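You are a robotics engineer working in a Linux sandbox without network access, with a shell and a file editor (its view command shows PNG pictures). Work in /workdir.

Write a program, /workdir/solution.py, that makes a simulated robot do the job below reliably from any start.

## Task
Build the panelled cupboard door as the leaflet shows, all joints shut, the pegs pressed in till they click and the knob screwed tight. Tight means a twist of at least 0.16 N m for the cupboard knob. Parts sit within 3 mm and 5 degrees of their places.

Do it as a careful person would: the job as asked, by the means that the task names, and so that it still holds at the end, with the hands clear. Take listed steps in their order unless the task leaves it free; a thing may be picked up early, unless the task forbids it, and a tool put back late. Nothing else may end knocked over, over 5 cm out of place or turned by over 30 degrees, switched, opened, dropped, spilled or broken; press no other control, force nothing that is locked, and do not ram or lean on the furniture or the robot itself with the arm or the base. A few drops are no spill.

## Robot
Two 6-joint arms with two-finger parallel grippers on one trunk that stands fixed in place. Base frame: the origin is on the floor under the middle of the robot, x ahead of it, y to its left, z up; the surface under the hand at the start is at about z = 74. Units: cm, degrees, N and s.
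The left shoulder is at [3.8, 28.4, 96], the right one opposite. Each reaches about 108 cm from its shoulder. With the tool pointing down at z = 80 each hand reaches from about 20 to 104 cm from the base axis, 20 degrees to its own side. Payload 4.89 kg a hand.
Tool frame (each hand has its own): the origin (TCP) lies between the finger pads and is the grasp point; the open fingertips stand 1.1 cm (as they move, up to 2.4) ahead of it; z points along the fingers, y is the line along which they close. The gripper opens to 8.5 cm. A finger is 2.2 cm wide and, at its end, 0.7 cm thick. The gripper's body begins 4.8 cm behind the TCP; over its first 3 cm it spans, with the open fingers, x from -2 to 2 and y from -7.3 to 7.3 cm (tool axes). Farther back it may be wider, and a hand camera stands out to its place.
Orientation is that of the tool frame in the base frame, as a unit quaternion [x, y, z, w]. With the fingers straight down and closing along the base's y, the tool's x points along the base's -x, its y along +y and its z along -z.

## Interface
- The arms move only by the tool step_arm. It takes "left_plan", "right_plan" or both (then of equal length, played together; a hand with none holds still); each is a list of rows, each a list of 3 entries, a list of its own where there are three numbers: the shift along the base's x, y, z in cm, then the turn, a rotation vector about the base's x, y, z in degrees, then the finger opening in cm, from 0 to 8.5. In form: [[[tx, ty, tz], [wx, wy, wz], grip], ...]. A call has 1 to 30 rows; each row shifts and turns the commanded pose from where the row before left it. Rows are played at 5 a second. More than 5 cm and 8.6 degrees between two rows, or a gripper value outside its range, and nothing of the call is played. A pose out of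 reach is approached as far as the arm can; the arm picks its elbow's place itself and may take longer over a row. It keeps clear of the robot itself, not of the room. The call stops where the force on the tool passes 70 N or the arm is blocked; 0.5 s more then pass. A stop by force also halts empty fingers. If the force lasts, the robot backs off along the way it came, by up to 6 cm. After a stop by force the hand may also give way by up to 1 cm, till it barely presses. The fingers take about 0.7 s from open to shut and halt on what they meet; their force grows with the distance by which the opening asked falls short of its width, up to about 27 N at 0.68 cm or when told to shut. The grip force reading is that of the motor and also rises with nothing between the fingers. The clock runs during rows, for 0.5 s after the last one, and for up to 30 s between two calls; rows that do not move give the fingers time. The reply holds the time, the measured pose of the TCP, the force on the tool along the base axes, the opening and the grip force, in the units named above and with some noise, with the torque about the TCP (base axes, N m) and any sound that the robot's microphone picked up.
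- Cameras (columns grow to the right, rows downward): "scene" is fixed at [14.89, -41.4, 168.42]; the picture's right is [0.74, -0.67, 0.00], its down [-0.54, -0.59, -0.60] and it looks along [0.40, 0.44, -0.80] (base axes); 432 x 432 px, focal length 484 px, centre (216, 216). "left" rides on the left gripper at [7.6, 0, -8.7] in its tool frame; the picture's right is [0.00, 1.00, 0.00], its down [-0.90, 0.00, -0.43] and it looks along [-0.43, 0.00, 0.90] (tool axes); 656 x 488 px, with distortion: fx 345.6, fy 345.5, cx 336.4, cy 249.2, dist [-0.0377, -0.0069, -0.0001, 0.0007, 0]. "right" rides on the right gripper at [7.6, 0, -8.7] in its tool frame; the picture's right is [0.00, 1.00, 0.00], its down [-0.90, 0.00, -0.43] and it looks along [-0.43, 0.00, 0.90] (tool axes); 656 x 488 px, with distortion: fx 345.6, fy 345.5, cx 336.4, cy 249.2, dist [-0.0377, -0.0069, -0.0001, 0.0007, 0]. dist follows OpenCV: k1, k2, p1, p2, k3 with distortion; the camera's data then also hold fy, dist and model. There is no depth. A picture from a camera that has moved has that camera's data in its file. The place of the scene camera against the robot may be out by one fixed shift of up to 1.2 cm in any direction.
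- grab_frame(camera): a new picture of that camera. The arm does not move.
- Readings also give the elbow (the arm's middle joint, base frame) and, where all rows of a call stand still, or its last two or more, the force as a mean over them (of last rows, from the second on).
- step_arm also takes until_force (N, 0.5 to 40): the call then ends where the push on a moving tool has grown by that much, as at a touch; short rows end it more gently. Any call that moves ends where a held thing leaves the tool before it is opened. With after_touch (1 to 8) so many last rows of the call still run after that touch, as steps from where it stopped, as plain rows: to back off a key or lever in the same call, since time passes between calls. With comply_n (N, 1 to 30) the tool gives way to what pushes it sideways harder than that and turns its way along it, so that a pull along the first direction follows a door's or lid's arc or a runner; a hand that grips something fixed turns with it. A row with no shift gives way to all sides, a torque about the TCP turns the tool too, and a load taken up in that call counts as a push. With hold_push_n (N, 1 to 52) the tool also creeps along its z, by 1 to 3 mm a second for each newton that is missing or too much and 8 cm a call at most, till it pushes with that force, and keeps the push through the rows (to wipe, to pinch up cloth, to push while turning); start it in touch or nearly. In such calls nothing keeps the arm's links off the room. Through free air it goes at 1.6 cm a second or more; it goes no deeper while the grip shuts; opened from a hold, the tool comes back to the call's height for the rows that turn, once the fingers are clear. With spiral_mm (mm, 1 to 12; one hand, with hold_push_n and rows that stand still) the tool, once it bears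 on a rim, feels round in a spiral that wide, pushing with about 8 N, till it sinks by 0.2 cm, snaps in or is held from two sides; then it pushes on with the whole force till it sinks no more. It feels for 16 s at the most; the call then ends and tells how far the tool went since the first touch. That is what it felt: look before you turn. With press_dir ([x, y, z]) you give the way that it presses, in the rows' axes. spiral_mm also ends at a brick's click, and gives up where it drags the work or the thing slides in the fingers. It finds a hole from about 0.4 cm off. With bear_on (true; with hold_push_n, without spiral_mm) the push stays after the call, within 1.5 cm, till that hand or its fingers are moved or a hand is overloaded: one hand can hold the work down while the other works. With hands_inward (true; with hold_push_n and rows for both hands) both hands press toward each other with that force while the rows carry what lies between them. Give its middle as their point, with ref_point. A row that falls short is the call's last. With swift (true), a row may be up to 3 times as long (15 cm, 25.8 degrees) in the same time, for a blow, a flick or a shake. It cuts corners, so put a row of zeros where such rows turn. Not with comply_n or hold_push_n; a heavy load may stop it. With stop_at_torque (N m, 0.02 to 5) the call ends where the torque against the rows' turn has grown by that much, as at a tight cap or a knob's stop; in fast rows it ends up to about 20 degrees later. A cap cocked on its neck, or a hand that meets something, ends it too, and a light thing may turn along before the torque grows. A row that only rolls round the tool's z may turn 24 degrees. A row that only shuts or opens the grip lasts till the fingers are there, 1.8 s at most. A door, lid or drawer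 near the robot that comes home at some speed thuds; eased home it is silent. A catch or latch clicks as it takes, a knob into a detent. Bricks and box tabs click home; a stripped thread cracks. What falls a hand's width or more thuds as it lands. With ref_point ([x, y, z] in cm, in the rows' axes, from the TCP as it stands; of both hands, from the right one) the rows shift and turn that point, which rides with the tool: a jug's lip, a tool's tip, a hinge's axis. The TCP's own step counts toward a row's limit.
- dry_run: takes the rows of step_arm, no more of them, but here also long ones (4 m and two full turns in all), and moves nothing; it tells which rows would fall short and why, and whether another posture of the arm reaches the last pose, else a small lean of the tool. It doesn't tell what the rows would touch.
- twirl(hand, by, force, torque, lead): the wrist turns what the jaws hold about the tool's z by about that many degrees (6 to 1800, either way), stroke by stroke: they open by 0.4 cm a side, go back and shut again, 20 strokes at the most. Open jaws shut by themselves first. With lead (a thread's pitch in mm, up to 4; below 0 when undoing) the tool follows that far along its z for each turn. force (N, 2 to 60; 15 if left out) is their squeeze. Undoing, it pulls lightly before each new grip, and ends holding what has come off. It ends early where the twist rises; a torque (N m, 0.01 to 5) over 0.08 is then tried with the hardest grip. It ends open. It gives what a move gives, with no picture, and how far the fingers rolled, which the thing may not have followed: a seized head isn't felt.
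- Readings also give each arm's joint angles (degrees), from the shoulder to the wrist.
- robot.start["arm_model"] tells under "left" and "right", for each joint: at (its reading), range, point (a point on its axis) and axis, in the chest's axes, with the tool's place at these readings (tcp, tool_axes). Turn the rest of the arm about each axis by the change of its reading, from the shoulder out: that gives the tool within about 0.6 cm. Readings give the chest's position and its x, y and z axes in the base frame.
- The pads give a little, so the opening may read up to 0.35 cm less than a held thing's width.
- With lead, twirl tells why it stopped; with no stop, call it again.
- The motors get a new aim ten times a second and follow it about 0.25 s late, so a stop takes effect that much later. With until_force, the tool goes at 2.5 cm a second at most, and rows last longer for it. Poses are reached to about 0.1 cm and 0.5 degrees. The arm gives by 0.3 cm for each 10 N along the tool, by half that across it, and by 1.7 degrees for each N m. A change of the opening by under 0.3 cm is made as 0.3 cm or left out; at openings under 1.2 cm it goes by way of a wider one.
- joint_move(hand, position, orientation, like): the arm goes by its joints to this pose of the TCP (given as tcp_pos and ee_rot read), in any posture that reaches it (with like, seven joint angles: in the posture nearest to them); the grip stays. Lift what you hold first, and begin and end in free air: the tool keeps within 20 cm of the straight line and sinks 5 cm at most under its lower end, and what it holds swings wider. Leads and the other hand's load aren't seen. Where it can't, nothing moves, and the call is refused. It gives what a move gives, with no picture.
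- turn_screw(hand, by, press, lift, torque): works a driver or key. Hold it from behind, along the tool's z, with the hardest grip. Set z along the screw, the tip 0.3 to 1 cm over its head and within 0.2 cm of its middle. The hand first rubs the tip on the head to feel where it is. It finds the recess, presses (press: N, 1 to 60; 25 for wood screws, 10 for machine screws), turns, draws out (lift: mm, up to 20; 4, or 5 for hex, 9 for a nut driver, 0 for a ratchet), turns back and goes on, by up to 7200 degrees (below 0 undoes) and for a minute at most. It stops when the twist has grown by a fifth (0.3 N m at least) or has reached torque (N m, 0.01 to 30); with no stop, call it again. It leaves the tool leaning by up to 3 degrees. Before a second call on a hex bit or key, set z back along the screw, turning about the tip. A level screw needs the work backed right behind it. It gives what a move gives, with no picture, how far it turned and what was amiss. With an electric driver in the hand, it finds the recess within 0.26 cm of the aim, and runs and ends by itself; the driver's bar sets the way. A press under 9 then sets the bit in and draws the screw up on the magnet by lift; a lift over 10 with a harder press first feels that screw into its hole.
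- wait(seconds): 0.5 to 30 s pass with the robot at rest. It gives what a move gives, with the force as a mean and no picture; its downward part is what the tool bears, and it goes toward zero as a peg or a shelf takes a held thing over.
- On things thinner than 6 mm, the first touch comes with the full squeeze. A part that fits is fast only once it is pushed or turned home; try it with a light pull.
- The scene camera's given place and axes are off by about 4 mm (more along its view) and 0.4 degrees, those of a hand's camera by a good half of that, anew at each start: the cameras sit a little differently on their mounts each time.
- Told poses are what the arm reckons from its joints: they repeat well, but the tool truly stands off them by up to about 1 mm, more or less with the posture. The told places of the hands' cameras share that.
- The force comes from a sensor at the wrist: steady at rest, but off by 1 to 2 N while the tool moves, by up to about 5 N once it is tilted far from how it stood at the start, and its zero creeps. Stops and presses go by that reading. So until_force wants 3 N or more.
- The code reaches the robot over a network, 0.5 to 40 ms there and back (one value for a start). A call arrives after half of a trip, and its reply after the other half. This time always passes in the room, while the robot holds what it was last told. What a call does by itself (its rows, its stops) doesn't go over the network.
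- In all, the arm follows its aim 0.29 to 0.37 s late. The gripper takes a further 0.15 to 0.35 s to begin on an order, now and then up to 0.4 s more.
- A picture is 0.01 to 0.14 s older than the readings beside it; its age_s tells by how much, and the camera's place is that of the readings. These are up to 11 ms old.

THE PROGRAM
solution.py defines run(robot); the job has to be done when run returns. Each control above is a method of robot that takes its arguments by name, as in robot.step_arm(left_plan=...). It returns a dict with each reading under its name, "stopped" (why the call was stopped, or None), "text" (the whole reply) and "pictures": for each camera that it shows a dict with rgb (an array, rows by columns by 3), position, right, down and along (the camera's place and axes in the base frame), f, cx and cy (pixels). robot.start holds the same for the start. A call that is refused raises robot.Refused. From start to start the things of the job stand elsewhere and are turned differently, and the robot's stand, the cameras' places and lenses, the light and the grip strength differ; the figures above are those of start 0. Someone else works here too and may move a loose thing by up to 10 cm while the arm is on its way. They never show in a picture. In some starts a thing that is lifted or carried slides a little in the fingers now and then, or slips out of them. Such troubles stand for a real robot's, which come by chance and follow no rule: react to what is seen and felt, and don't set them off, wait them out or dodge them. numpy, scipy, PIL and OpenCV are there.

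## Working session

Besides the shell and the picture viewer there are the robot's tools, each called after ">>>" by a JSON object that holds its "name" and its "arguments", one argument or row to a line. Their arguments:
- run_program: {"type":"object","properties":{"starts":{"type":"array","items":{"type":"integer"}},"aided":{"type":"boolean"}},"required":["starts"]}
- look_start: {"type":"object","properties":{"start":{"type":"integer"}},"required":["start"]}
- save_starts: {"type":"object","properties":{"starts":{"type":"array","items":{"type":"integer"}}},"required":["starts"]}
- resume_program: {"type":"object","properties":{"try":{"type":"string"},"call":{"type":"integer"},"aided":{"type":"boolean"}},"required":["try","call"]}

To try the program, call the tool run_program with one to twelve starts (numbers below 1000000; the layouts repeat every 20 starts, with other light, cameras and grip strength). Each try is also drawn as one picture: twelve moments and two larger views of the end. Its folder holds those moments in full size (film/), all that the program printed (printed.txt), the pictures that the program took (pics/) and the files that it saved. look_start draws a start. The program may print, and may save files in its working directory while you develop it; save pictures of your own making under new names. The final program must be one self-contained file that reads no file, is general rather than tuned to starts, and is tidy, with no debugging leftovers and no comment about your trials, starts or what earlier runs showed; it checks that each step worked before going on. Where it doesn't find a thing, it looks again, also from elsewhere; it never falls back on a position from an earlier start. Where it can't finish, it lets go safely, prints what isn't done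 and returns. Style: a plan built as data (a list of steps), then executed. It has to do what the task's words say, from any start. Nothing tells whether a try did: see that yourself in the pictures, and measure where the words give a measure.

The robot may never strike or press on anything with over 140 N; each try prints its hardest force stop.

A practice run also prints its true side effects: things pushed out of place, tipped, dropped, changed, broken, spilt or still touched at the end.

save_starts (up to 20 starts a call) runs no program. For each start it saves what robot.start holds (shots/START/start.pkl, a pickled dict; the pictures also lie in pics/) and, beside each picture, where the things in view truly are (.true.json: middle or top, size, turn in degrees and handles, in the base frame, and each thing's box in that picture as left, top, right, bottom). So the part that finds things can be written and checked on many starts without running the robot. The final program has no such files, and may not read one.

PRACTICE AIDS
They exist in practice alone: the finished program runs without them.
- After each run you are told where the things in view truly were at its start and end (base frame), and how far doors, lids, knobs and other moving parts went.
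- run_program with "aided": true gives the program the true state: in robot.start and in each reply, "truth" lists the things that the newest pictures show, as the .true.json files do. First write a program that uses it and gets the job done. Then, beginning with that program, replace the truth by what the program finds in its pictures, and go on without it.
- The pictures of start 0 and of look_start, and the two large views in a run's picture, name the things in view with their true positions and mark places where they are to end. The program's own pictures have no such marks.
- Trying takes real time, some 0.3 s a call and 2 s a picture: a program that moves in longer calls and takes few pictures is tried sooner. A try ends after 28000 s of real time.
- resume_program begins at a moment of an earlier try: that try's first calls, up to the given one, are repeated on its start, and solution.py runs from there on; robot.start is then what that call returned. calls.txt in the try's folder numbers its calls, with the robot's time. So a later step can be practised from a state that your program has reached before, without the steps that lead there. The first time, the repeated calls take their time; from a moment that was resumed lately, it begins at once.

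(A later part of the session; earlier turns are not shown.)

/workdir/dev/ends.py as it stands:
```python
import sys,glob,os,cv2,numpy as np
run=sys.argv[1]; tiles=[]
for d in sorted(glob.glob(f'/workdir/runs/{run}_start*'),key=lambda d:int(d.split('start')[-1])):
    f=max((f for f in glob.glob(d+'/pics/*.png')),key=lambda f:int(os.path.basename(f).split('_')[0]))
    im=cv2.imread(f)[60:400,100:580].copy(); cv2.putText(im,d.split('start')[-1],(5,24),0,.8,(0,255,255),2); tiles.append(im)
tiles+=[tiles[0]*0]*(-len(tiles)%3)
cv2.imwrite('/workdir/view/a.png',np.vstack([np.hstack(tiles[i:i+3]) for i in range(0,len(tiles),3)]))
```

>>> {"name": "run_program", "arguments": {
  "starts": [152,153,154,155,156,157,158,159,160,161]
}}

```text
start 152: the program ran to its end; ended at 1142 s after 519 calls; force stops 0; side effects: none; picture: runs/064_start152/film.png
truly, at the start (base frame, cm): hinge stile middle [88.6, 2.9, 75.3], turned -93.0 degrees; knob stile middle [79.7, -37.5, 75.9], turned -173.0 degrees; end rail middle [63.2, 1.4, 75.3], turned 4.0 degrees; dark middle rail middle [66.8, 29.5, 75.3], turned -69.0 degrees; end rail middle [92.1, 39.1, 75.3], turned -115.0 degrees; raised panel middle [72.9, 11.6, 75.3], turned -176.0 degrees; raised panel middle [66.5, -23.8, 75.3], turned -173.0 degrees; joint peg middle [82.0, -17.3, 76.9], turned -105.0 degrees; joint peg middle [81.1, -20.8, 76.9], turned -105.0 degrees; joint peg middle [80.2, -24.3, 76.9], turned -105.0 degrees; joint peg middle [85.5, -18.2, 76.9], turned -105.0 degrees; joint peg middle [84.6, -21.7, 76.9], turned -105.0 degrees; joint peg middle [83.7, -25.2, 76.9], turned -105.0 degrees; cupboard knob middle [76.0, -4.5, 75.6], turned 108.0 degrees
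truly, at the end (base frame, cm): hinge stile middle [89.5, 2.9, 75.3], turned -90.0 degrees; knob stile middle [73.1, 2.8, 75.9], turned 90.0 degrees; end rail middle [81.3, 15.4, 75.3], turned 90.0 degrees; dark middle rail middle [81.3, 2.9, 75.3], turned -90.0 degrees; end rail middle [81.3, -9.6, 75.3], turned -90.0 degrees; raised panel middle [81.3, -3.2, 75.3], turned -90.0 degrees; raised panel middle [81.3, 9.3, 75.3], turned -90.0 degrees; joint peg middle [88.8, 15.4, 76.5], turned -56.0 degrees; joint peg middle [73.8, -9.7, 76.5], turned -91.0 degrees; cupboard knob middle [72.9, -3.4, 78.3], turned 105.0 degrees
right rail: stopped in row 4 (left hand): the held thing left the tool; the commanded pose is now the measured one
right rail: stopped in row 4 (left hand): the held thing left the tool; the commanded pose is now the measured one
The door is built.

start 153: the program ran to its end; ended at 1097 s after 540 calls; force stops 0; side effects: none; picture: runs/064_start153/film.png
truly, at the start (base frame, cm): hinge stile middle [79.0, -5.4, 75.3], turned -88.0 degrees; knob stile middle [85.0, -43.7, 75.9], turned 169.0 degrees; end rail middle [67.3, 27.3, 75.3], turned -46.0 degrees; dark middle rail middle [69.1, 8.4, 75.3], turned -180.0 degrees; end rail middle [52.5, 29.0, 75.3], turned 11.0 degrees; raised panel middle [84.7, 31.9, 75.3], turned 140.0 degrees; raised panel middle [56.7, -26.0, 75.3], turned -85.0 degrees; joint peg middle [75.9, -27.4, 76.9], turned -94.0 degrees; joint peg middle [75.6, -31.0, 76.9], turned -94.0 degrees; joint peg middle [75.4, -34.6, 76.9], turned -94.0 degrees; joint peg middle [79.5, -27.7, 76.9], turned -94.0 degrees; joint peg middle [79.2, -31.3, 76.9], turned -94.0 degrees; joint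 peg middle [79.0, -34.8, 76.9], turned -94.0 degrees; cupboard knob middle [59.2, -12.8, 75.6], turned 164.0 degrees; joint peg block middle [77.4, -31.1, 75.0], turned -94.0 degrees; door leaflet middle [93.9, -3.0, 87.3], turned -90.0 degrees
truly, at the end (base frame, cm): hinge stile middle [79.5, -5.9, 75.3], turned -90.0 degrees; knob stile middle [63.1, -5.8, 75.9], turned 90.0 degrees; end rail middle [71.3, 6.6, 75.3], turned 90.0 degrees; dark middle rail middle [71.3, -5.9, 75.3], turned -90.0 degrees; end rail middle [71.3, -18.4, 75.3], turned -90.0 degrees; raised panel middle [71.3, -12.1, 75.3], turned 90.0 degrees; raised panel middle [71.4, 0.5, 75.3], turned -89.0 degrees; joint peg middle [78.8, 6.6, 76.5], turned -60.0 degrees; joint peg middle [63.8, 6.7, 76.5], turned -120.0 degrees; joint peg middle [63.8, -5.8, 76.5], turned -75.0 degrees; joint peg middle [78.8, -5.9, 76.5], turned -133.0 degrees; joint peg middle [78.8, -18.4, 76.5], turned -79.0 degrees; joint peg middle [63.8, -18.3, 76.5], turned -76.0 degrees; cupboard knob middle [62.9, -12.1, 78.3], turned 173.0 degrees
knob stile: the knob stile stops 2.5 cm short of its place
The door is built.

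start 154: the program ran to its end; ended at 1089 s after 524 calls; force stops 0; side effects: none; picture: runs/064_start154/film.png
truly, at the start (base frame, cm): hinge stile middle [65.1, 4.3, 75.3], turned -1.0 degrees; knob stile middle [82.6, -43.4, 75.9], turned -11.0 degrees; end rail middle [69.6, 12.2, 75.3], turned 88.0 degrees; dark middle rail middle [61.1, 24.2, 75.3], turned -90.0 degrees; end rail middle [72.0, 37.7, 75.3], turned -93.0 degrees; raised panel middle [78.3, 27.0, 75.3], turned 87.0 degrees; raised panel middle [61.3, -21.9, 75.3], turned 169.0 degrees; joint peg middle [76.3, -22.6, 76.9], turned -110.0 degrees; joint peg middle [75.0, -26.0, 76.9], turned -110.0 degrees; joint peg middle [73.8, -29.4, 76.9], turned -110.0 degrees; joint peg middle [79.6, -23.8, 76.9], turned -110.0 degrees; joint peg middle [78.4, -27.2, 76.9], turned -110.0 degrees; joint peg middle [77.2, -30.6, 76.9], turned -110.0 degrees; cupboard knob middle [75.3, -5.6, 75.6], turned -52.0 degrees; joint peg block middle [76.7, -26.6, 75.0], turned -110.0 degrees
truly, at the end (base frame, cm): hinge stile middle [79.5, -2.4, 75.3], turned -90.0 degrees; knob stile middle [63.1, -2.4, 75.9], turned 90.0 degrees; end rail middle [71.3, 10.1, 75.3], turned 90.0 degrees; dark middle rail middle [71.3, -2.4, 75.3], turned -90.0 degrees; end rail middle [71.3, -14.9, 75.3], turned -90.0 degrees; raised panel middle [71.3, 3.9, 75.3], turned 90.0 degrees; raised panel middle [71.4, -8.6, 75.3], turned 90.0 degrees; joint peg middle [78.8, -14.9, 76.5], turned -75.0 degrees; joint peg middle [78.8, -2.4, 76.5], turned -134.0 degrees; joint peg middle [63.8, -14.9, 76.5], turned -89.0 degrees; cupboard knob middle [62.9, -8.7, 78.3], turned -46.0 degrees
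The door is built.

start 155: the program ran to its end; ended at 1268 s after 616 calls; force stops 0; side effects: none; picture: runs/064_start155/film.png
truly, at the start (base frame, cm): hinge stile middle [80.8, 5.5, 75.3], turned 86.0 degrees; knob stile middle [74.3, -35.0, 75.9], turned 9.0 degrees; end rail middle [64.5, -3.4, 75.3], turned -135.0 degrees; dark middle rail middle [70.0, 35.9, 75.3], turned -93.0 degrees; end rail middle [64.9, 16.1, 75.3], turned 166.0 degrees; raised panel middle [74.1, 47.6, 75.3], turned 67.0 degrees; raised panel middle [63.1, -18.0, 75.3], turned 86.0 degrees; joint peg middle [82.4, -17.4, 76.9], turned -91.0 degrees; joint peg middle [82.3, -21.0, 76.9], turned -91.0 degrees; joint peg middle [82.3, -24.6, 76.9], turned -91.0 degrees; joint peg middle [86.0, -17.4, 76.9], turned -91.0 degrees; joint peg middle [85.9, -21.0, 76.9], turned -91.0 degrees; joint peg middle [85.9, -24.6, 76.9], turned -91.0 degrees; cupboard knob middle [102.9, -20.2, 75.6], turned 165.0 degrees; joint peg block middle [84.1, -21.0, 75.0], turned -91.0 degrees
truly, at the end (base frame, cm): hinge stile middle [84.5, 5.3, 75.3], turned -90.0 degrees; knob stile middle [68.1, 5.3, 75.9], turned 90.0 degrees; end rail middle [76.3, -7.2, 75.3], turned -90.0 degrees; dark middle rail middle [76.3, 5.3, 75.3], turned -90.0 degrees; end rail middle [76.3, 17.8, 75.3], turned 90.0 degrees; raised panel middle [76.4, -0.8, 75.3], turned 90.0 degrees; raised panel middle [76.2, 11.6, 75.3], turned 90.0 degrees; joint peg middle [83.8, 17.8, 76.5], turned -61.0 degrees; joint peg middle [68.8, 17.8, 76.5], turned 60.0 degrees; joint peg middle [68.8, 5.3, 76.5], turned -57.0 degrees; joint peg middle [83.8, 5.3, 76.5], turned -116.0 degrees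; joint peg middle [83.8, -7.2, 76.5], turned -72.0 degrees; joint peg middle [68.8, -7.2, 76.5], turned -73.0 degrees; cupboard knob middle [67.9, -1.0, 78.3], turned -30.0 degrees
left peg of the knob stile: the peg does not go into the hole
The door is built.

start 156: the program ran to its end; ended at 996 s after 466 calls; force stops 0; side effects: none; picture: runs/064_start156/film.png
truly, at the start (base frame, cm): hinge stile middle [83.1, -0.2, 75.3], turned -93.0 degrees; knob stile middle [69.6, -24.6, 75.9], turned 86.0 degrees; end rail middle [64.2, 16.3, 75.3], turned 45.0 degrees; dark middle rail middle [64.6, 31.6, 75.3], turned -107.0 degrees; end rail middle [62.3, 43.3, 75.3], turned -103.0 degrees; raised panel middle [83.1, 34.1, 75.3], turned 8.0 degrees; raised panel middle [70.3, -0.1, 75.3], turned -72.0 degrees; joint peg middle [80.8, -26.6, 76.9], turned -69.0 degrees; joint peg middle [82.1, -30.0, 76.9], turned -69.0 degrees; joint peg middle [83.4, -33.3, 76.9], turned -69.0 degrees; joint peg middle [84.2, -25.3, 76.9], turned -69.0 degrees; joint peg middle [85.5, -28.7, 76.9], turned -69.0 degrees; joint peg middle [86.7, -32.1, 76.9], turned -69.0 degrees; cupboard knob middle [62.2, -20.4, 75.6], turned 131.0 degrees; joint peg block middle [83.8, -29.3, 75.0], turned -69.0 degrees
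truly, at the end (base frame, cm): hinge stile middle [84.5, -0.1, 75.3], turned -90.0 degrees; knob stile middle [68.1, 0.0, 75.9], turned 90.0 degrees; end rail middle [76.3, 12.5, 75.3], turned 90.0 degrees; dark middle rail middle [76.3, 0.0, 75.3], turned -90.0 degrees; end rail middle [76.3, -12.5, 75.3], turned -90.0 degrees; raised panel middle [76.3, 6.2, 75.3], turned 90.0 degrees; raised panel middle [76.4, -6.3, 75.3], turned -90.0 degrees; joint peg middle [83.8, -0.1, 76.5], turned -15.0 degrees; joint peg middle [68.8, 12.5, 76.5], turned -2.0 degrees; joint peg middle [83.8, 12.4, 76.5], turned -56.0 degrees; joint peg middle [83.8, -12.6, 76.5], turned -75.0 degrees; joint peg middle [68.8, -12.5, 76.5], turned -45.0 degrees; cupboard knob middle [67.9, -6.2, 78.3], turned 139.0 degrees
The door is built.

start 157: the program ran to its end; ended at 1259 s after 595 calls; force stops 0; side effects: none; picture: runs/064_start157/film.png
truly, at the start (base frame, cm): hinge stile middle [74.7, 0.4, 75.3], turned -87.0 degrees; knob stile middle [70.5, -39.1, 75.9], turned 13.0 degrees; end rail middle [58.8, 18.1, 75.3], turned -58.0 degrees; dark middle rail middle [63.1, 34.0, 75.3], turned -58.0 degrees; end rail middle [62.5, 47.8, 75.3], turned -110.0 degrees; raised panel middle [88.6, 37.7, 75.3], turned 12.0 degrees; raised panel middle [57.5, -12.1, 75.3], turned 61.0 degrees; joint peg middle [72.6, -21.3, 76.9], turned -108.0 degrees; joint peg middle [71.5, -24.7, 76.9], turned -108.0 degrees; joint peg middle [70.3, -28.2, 76.9], turned -108.0 degrees; joint peg middle [76.0, -22.5, 76.9], turned -108.0 degrees; joint peg middle [74.9, -25.9, 76.9], turned -108.0 degrees; joint peg middle [73.7, -29.3, 76.9], turned -108.0 degrees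; cupboard knob middle [63.0, -26.0, 75.6], turned -44.0 degrees; joint peg block middle [73.2, -25.3, 75.0], turned -108.0 degrees
truly, at the end (base frame, cm): hinge stile middle [79.5, 0.2, 75.3], turned -90.0 degrees; knob stile middle [63.1, 0.2, 75.9], turned 90.0 degrees; end rail middle [71.3, 12.7, 75.3], turned 90.0 degrees; dark middle rail middle [71.3, 0.2, 75.3], turned -90.0 degrees; end rail middle [71.3, -12.3, 75.3], turned -90.0 degrees; raised panel middle [71.3, -6.0, 75.3], turned 90.0 degrees; raised panel middle [71.2, 6.3, 75.3], turned -90.0 degrees; joint peg middle [78.8, 12.7, 76.5], turned -60.0 degrees; joint peg middle [63.8, 12.7, 76.5], turned -122.0 degrees; joint peg middle [63.8, 0.2, 76.5], turned -75.0 degrees; joint peg middle [78.8, 0.2, 76.5], turned -136.0 degrees; joint peg middle [78.8, -12.3, 76.5], turned -86.0 degrees; joint peg middle [63.8, -12.3, 76.5], turned -89.0 degrees; cupboard knob middle [62.9, -6.0, 78.3], turned -9.0 degrees
left rail: stopped in row 4 (left hand): the held thing left the tool; the commanded pose is now the measured one
right rail: the panel is not seen where it lay
right panel: stopped in row 4 (left hand): the held thing left the tool; the commanded pose is now the measured one
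right peg of the hinge stile: stopped in row 4 (right hand): the held thing left the tool; the commanded pose is now the measured one
The door is built.

start 158: the program ran to its end; ended at 1113 s after 534 calls; force stops 0; side effects: none; picture: runs/064_start158/film.png
truly, at the start (base frame, cm): hinge stile middle [56.5, -0.3, 75.3], turned -125.0 degrees; knob stile middle [67.8, -42.3, 75.9], turned 176.0 degrees; end rail middle [61.6, 21.1, 75.3], turned 106.0 degrees; dark middle rail middle [46.9, 29.9, 75.3], turned 169.0 degrees; end rail middle [55.8, 46.3, 75.3], turned -80.0 degrees; raised panel middle [77.8, 36.1, 75.3], turned 128.0 degrees; raised panel middle [53.1, -28.5, 75.3], turned 31.0 degrees; joint peg middle [73.1, -25.1, 76.9], turned -125.0 degrees; joint peg middle [71.0, -28.0, 76.9], turned -125.0 degrees; joint peg middle [68.9, -30.9, 76.9], turned -125.0 degrees; joint peg middle [76.0, -27.2, 76.9], turned -125.0 degrees; joint peg middle [73.9, -30.1, 76.9], turned -125.0 degrees; joint peg middle [71.8, -33.0, 76.9], turned -125.0 degrees; cupboard knob middle [83.3, -29.4, 75.6], turned -149.0 degrees; door leaflet middle [88.9, 2.0, 87.3], turned -90.0 degrees; joint peg block middle [72.4, -29.0, 75.0], turned -125.0 degrees
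truly, at the end (base frame, cm): hinge stile middle [74.5, 1.7, 75.3], turned -90.0 degrees; knob stile middle [58.1, 1.7, 75.9], turned 90.0 degrees; end rail middle [66.3, 14.2, 75.3], turned 90.0 degrees; dark middle rail middle [66.3, 1.7, 75.3], turned 90.0 degrees; end rail middle [66.3, -10.8, 75.3], turned -90.0 degrees; raised panel middle [66.3, -4.5, 75.3], turned 90.0 degrees; raised panel middle [66.3, 8.0, 75.3], turned 90.0 degrees; joint peg middle [73.8, 14.2, 76.5], turned -90.0 degrees; joint peg middle [73.8, -10.8, 76.5], turned -124.0 degrees; joint peg middle [73.8, 1.7, 76.5], turned -121.0 degrees; joint peg middle [58.8, 1.7, 76.5], turned -120.0 degrees; joint peg middle [58.8, -10.8, 76.5], turned -106.0 degrees; cupboard knob middle [57.9, -4.6, 78.3], turned -121.0 degrees; joint peg block middle [72.5, -29.1, 75.0], turned -125.0 degrees
right rail: the fingers met something on their way down to the end rail
left panel: stopped in row 4 (left hand): the held thing left the tool; the commanded pose is now the measured one
The door is built.

start 159: the program ran to its end; ended at 1225 s after 579 calls; force stops 0; side effects: none; picture: runs/064_start159/film.png
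truly, at the start (base frame, cm): hinge stile middle [89.4, -8.0, 75.3], turned -90.0 degrees; knob stile middle [81.2, -49.8, 75.9], turned -167.0 degrees; end rail middle [81.4, -6.7, 75.3], turned -12.0 degrees; dark middle rail middle [68.0, -1.9, 75.3], turned -147.0 degrees; end rail middle [72.1, 33.9, 75.3], turned -97.0 degrees; raised panel middle [76.7, 17.2, 75.3], turned -36.0 degrees; raised panel middle [67.6, -24.6, 75.3], turned -5.0 degrees; joint peg middle [82.8, -30.9, 76.9], turned -116.0 degrees; joint peg middle [81.2, -34.1, 76.9], turned -116.0 degrees; joint peg middle [79.6, -37.3, 76.9], turned -116.0 degrees; joint peg middle [86.0, -32.5, 76.9], turned -116.0 degrees; joint peg middle [84.4, -35.7, 76.9], turned -116.0 degrees; joint peg middle [82.9, -38.9, 76.9], turned -116.0 degrees; cupboard knob middle [104.8, -35.6, 75.6], turned -167.0 degrees; joint peg block middle [82.8, -34.9, 75.0], turned -116.0 degrees
truly, at the end (base frame, cm): hinge stile middle [89.4, -7.9, 75.3], turned -90.0 degrees; knob stile middle [73.0, -7.8, 75.9], turned 90.0 degrees; end rail middle [81.2, 4.6, 75.3], turned 90.0 degrees; dark middle rail middle [81.2, -7.8, 75.3], turned -90.0 degrees; end rail middle [81.2, -20.3, 75.3], turned -90.0 degrees; raised panel middle [81.3, -1.6, 75.3], turned -90.0 degrees; raised panel middle [81.4, -14.0, 75.3], turned -90.0 degrees; joint peg middle [88.7, 4.6, 76.5], turned -15.0 degrees; joint peg middle [88.7, -20.4, 76.5], turned -90.0 degrees; joint peg middle [73.7, -7.8, 76.5], turned -86.0 degrees; joint peg middle [88.7, -7.9, 76.5], turned -135.0 degrees; joint peg middle [73.6, 4.7, 76.5], turned -120.0 degrees; joint peg middle [73.7, -20.3, 76.5], turned -103.0 degrees; cupboard knob middle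 [72.8, -14.1, 78.3], turned 17.0 degrees
hinge stile: the fingers met something on their way down to the end rail
left rail: stopped in row 4 (right hand): the held thing left the tool; the commanded pose is now the measured one
middle rail: stopped in row 4 (right hand): the held thing left the tool; the commanded pose is now the measured one
middle peg of the knob stile: stopped in row 4 (right hand): the held thing left the tool; the commanded pose is now the measured one
The door is built.

start 160: the program ran to its end; ended at 1118 s after 538 calls; force stops 0; side effects: none; picture: runs/064_start160/film.png
truly, at the start (base frame, cm): hinge stile middle [66.2, 3.6, 75.3], turned -44.0 degrees; knob stile middle [77.8, -35.7, 75.9], turned 172.0 degrees; end rail middle [53.2, 44.4, 75.3], turned -160.0 degrees; dark middle rail middle [68.7, 46.3, 75.3], turned 14.0 degrees; end rail middle [60.1, 26.5, 75.3], turned 104.0 degrees; raised panel middle [82.0, 42.6, 75.3], turned -178.0 degrees; raised panel middle [57.3, -20.9, 75.3], turned -111.0 degrees; joint peg middle [71.5, -14.1, 76.9], turned -99.0 degrees; joint peg middle [70.9, -17.7, 76.9], turned -99.0 degrees; joint peg middle [70.3, -21.2, 76.9], turned -99.0 degrees; joint peg middle [75.0, -14.7, 76.9], turned -99.0 degrees; joint peg middle [74.5, -18.3, 76.9], turned -99.0 degrees; joint peg middle [73.9, -21.8, 76.9], turned -99.0 degrees; cupboard knob middle [91.9, -24.3, 75.6], turned -133.0 degrees; joint peg block middle [72.7, -18.0, 75.0], turned -99.0 degrees
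truly, at the end (base frame, cm): hinge stile middle [79.5, 6.9, 75.3], turned -90.0 degrees; knob stile middle [63.1, 7.0, 75.9], turned 90.0 degrees; end rail middle [71.3, -5.5, 75.3], turned -90.0 degrees; dark middle rail middle [71.3, 7.0, 75.3], turned -90.0 degrees; end rail middle [71.3, 19.5, 75.3], turned 90.0 degrees; raised panel middle [71.4, 0.6, 75.3], turned 90.0 degrees; raised panel middle [71.4, 13.1, 75.3], turned -90.0 degrees; joint peg middle [78.8, 19.4, 76.5], turned -90.0 degrees; joint peg middle [63.8, 19.5, 76.5], turned -121.0 degrees; joint peg middle [63.8, 7.0, 76.5], turned -74.0 degrees; joint peg middle [78.8, 6.9, 76.5], turned -120.0 degrees; joint peg middle [78.8, -5.6, 76.5], turned -76.0 degrees; joint peg middle [63.8, -5.5, 76.5], turned -90.0 degrees; cupboard knob middle [62.9, 0.7, 78.3], turned -160.0 degrees
right panel: the fingers met something on their way down to the end rail
The door is built.

start 161: the program ran to its end; ended at 1053 s after 491 calls; force stops 0; side effects: none; picture: runs/064_start161/film.png
truly, at the start (base frame, cm): hinge stile middle [82.0, 13.3, 75.3], turned -97.0 degrees; knob stile middle [84.2, -28.5, 75.9], turned 9.0 degrees; end rail middle [63.6, 32.1, 75.3], turned -135.0 degrees; dark middle rail middle [60.4, 52.5, 75.3], turned 171.0 degrees; end rail middle [77.8, 56.7, 75.3], turned -128.0 degrees; raised panel middle [80.7, 40.9, 75.3], turned 175.0 degrees; raised panel middle [66.5, 14.0, 75.3], turned 52.0 degrees; joint peg middle [64.3, -3.7, 76.9], turned -68.0 degrees; joint peg middle [65.7, -7.1, 76.9], turned -68.0 degrees; joint peg middle [67.1, -10.4, 76.9], turned -68.0 degrees; joint peg middle [67.7, -2.4, 76.9], turned -68.0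 degrees; joint peg middle [69.0, -5.7, 76.9], turned -68.0 degrees; joint peg middle [70.4, -9.0, 76.9], turned -68.0 degrees; cupboard knob middle [62.1, -22.5, 75.6], turned 146.0 degrees; joint peg block middle [67.4, -6.4, 75.0], turned -68.0 degrees
truly, at the end (base frame, cm): hinge stile middle [84.5, 16.4, 75.3], turned -90.0 degrees; knob stile middle [68.1, 16.5, 75.9], turned 90.0 degrees; end rail middle [76.3, 29.0, 75.3], turned 90.0 degrees; dark middle rail middle [76.3, 16.5, 75.3], turned 90.0 degrees; end rail middle [76.3, 4.0, 75.3], turned -90.0 degrees; raised panel middle [76.3, 22.7, 75.3], turned 90.0 degrees; raised panel middle [76.3, 10.2, 75.3], turned 90.0 degrees; joint peg middle [68.8, 29.0, 76.5], turned -30.0 degrees; joint peg middle [68.8, 16.5, 76.5], turned -45.0 degrees; joint peg middle [68.8, 4.0, 76.5], turned -59.0 degrees; joint peg middle [83.8, 28.9, 76.5], turned -45.0 degrees; joint peg middle [83.8, 16.4, 76.5], turned -60.0 degrees; joint peg middle [83.8, 3.9, 76.5], turned -75.0 degrees; cupboard knob middle [67.9, 10.3, 78.3], turned 178.0 degrees
right rail: the panel is not seen where it lay
The door is built.
```

```bash
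cd /workdir; python3 dev/ends.py 064; cd dev; timeout 500 python3 t_exact.py 064
```

```text
064_start152  hinge y   2.99 yaw -0.12 | len 31.25 31.24 | ks x -0.11 y -0.05 (by rails +0.01) | rails +0.05 -0.12 | panels (-0.12,+0.13) (-0.05,+0.09) worst 0.18
064_start153  hinge y  -5.93 yaw +0.09 | len 31.27 31.14 | ks x -0.11 y +0.10 (by rails -0.01) | rails +0.12 -0.02 | panels (-0.02,+0.10) (-0.04,-0.01) worst 0.11
064_start154  hinge y  -2.41 yaw -0.00 | len 31.21 31.15 | ks x -0.11 y -0.02 (by rails -0.01) | rails +0.08 -0.03 | panels (-0.06,+0.06) (-0.01,+0.07) worst 0.09
064_start155  hinge y   5.22 yaw +0.22 | len 31.24 31.21 | ks x -0.10 y +0.03 (by rails +0.01) | rails +0.05 -0.08 | panels (-0.15,+0.07) (+0.02,+0.10) worst 0.17
064_start156  hinge y  -0.08 yaw -0.21 | len 31.03 31.00 | ks x -0.06 y +0.09 (by rails -0.01) | rails +0.03 +0.06 | panels (-0.03,-0.00) (+0.02,+0.03) worst 0.04
064_start157  hinge y   0.21 yaw +0.10 | len 31.05 31.02 | ks x -0.02 y -0.01 (by rails +0.00) | rails -0.03 -0.00 | panels (-0.13,-0.17) (-0.07,+0.01) worst 0.21
064_start158  hinge y   1.55 yaw -0.08 | len 31.22 31.19 | ks x -0.10 y +0.02 (by rails -0.02) | rails +0.06 -0.04 | panels (-0.11,+0.14) (-0.03,+0.03) worst 0.18
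064_start159  hinge y  -7.86 yaw +0.02 | len 31.25 31.20 | ks x -0.25 y +0.04 (by rails +0.00) | rails +0.10 -0.03 | panels (-0.01,+0.08) (+0.02,+0.06) worst 0.08
064_start160  hinge y   6.87 yaw +0.09 | len 31.11 31.06 | ks x -0.06 y +0.08 (by rails -0.01) | rails +0.06 +0.03 | panels (+0.03,-0.02) (+0.07,-0.02) worst 0.08
064_start161  hinge y  16.39 yaw +0.02 | len 31.15 31.08 | ks x -0.09 y +0.07 (by rails -0.02) | rails +0.06 +0.01 | panels (-0.07,-0.01) (-0.03,+0.05) worst 0.07
```

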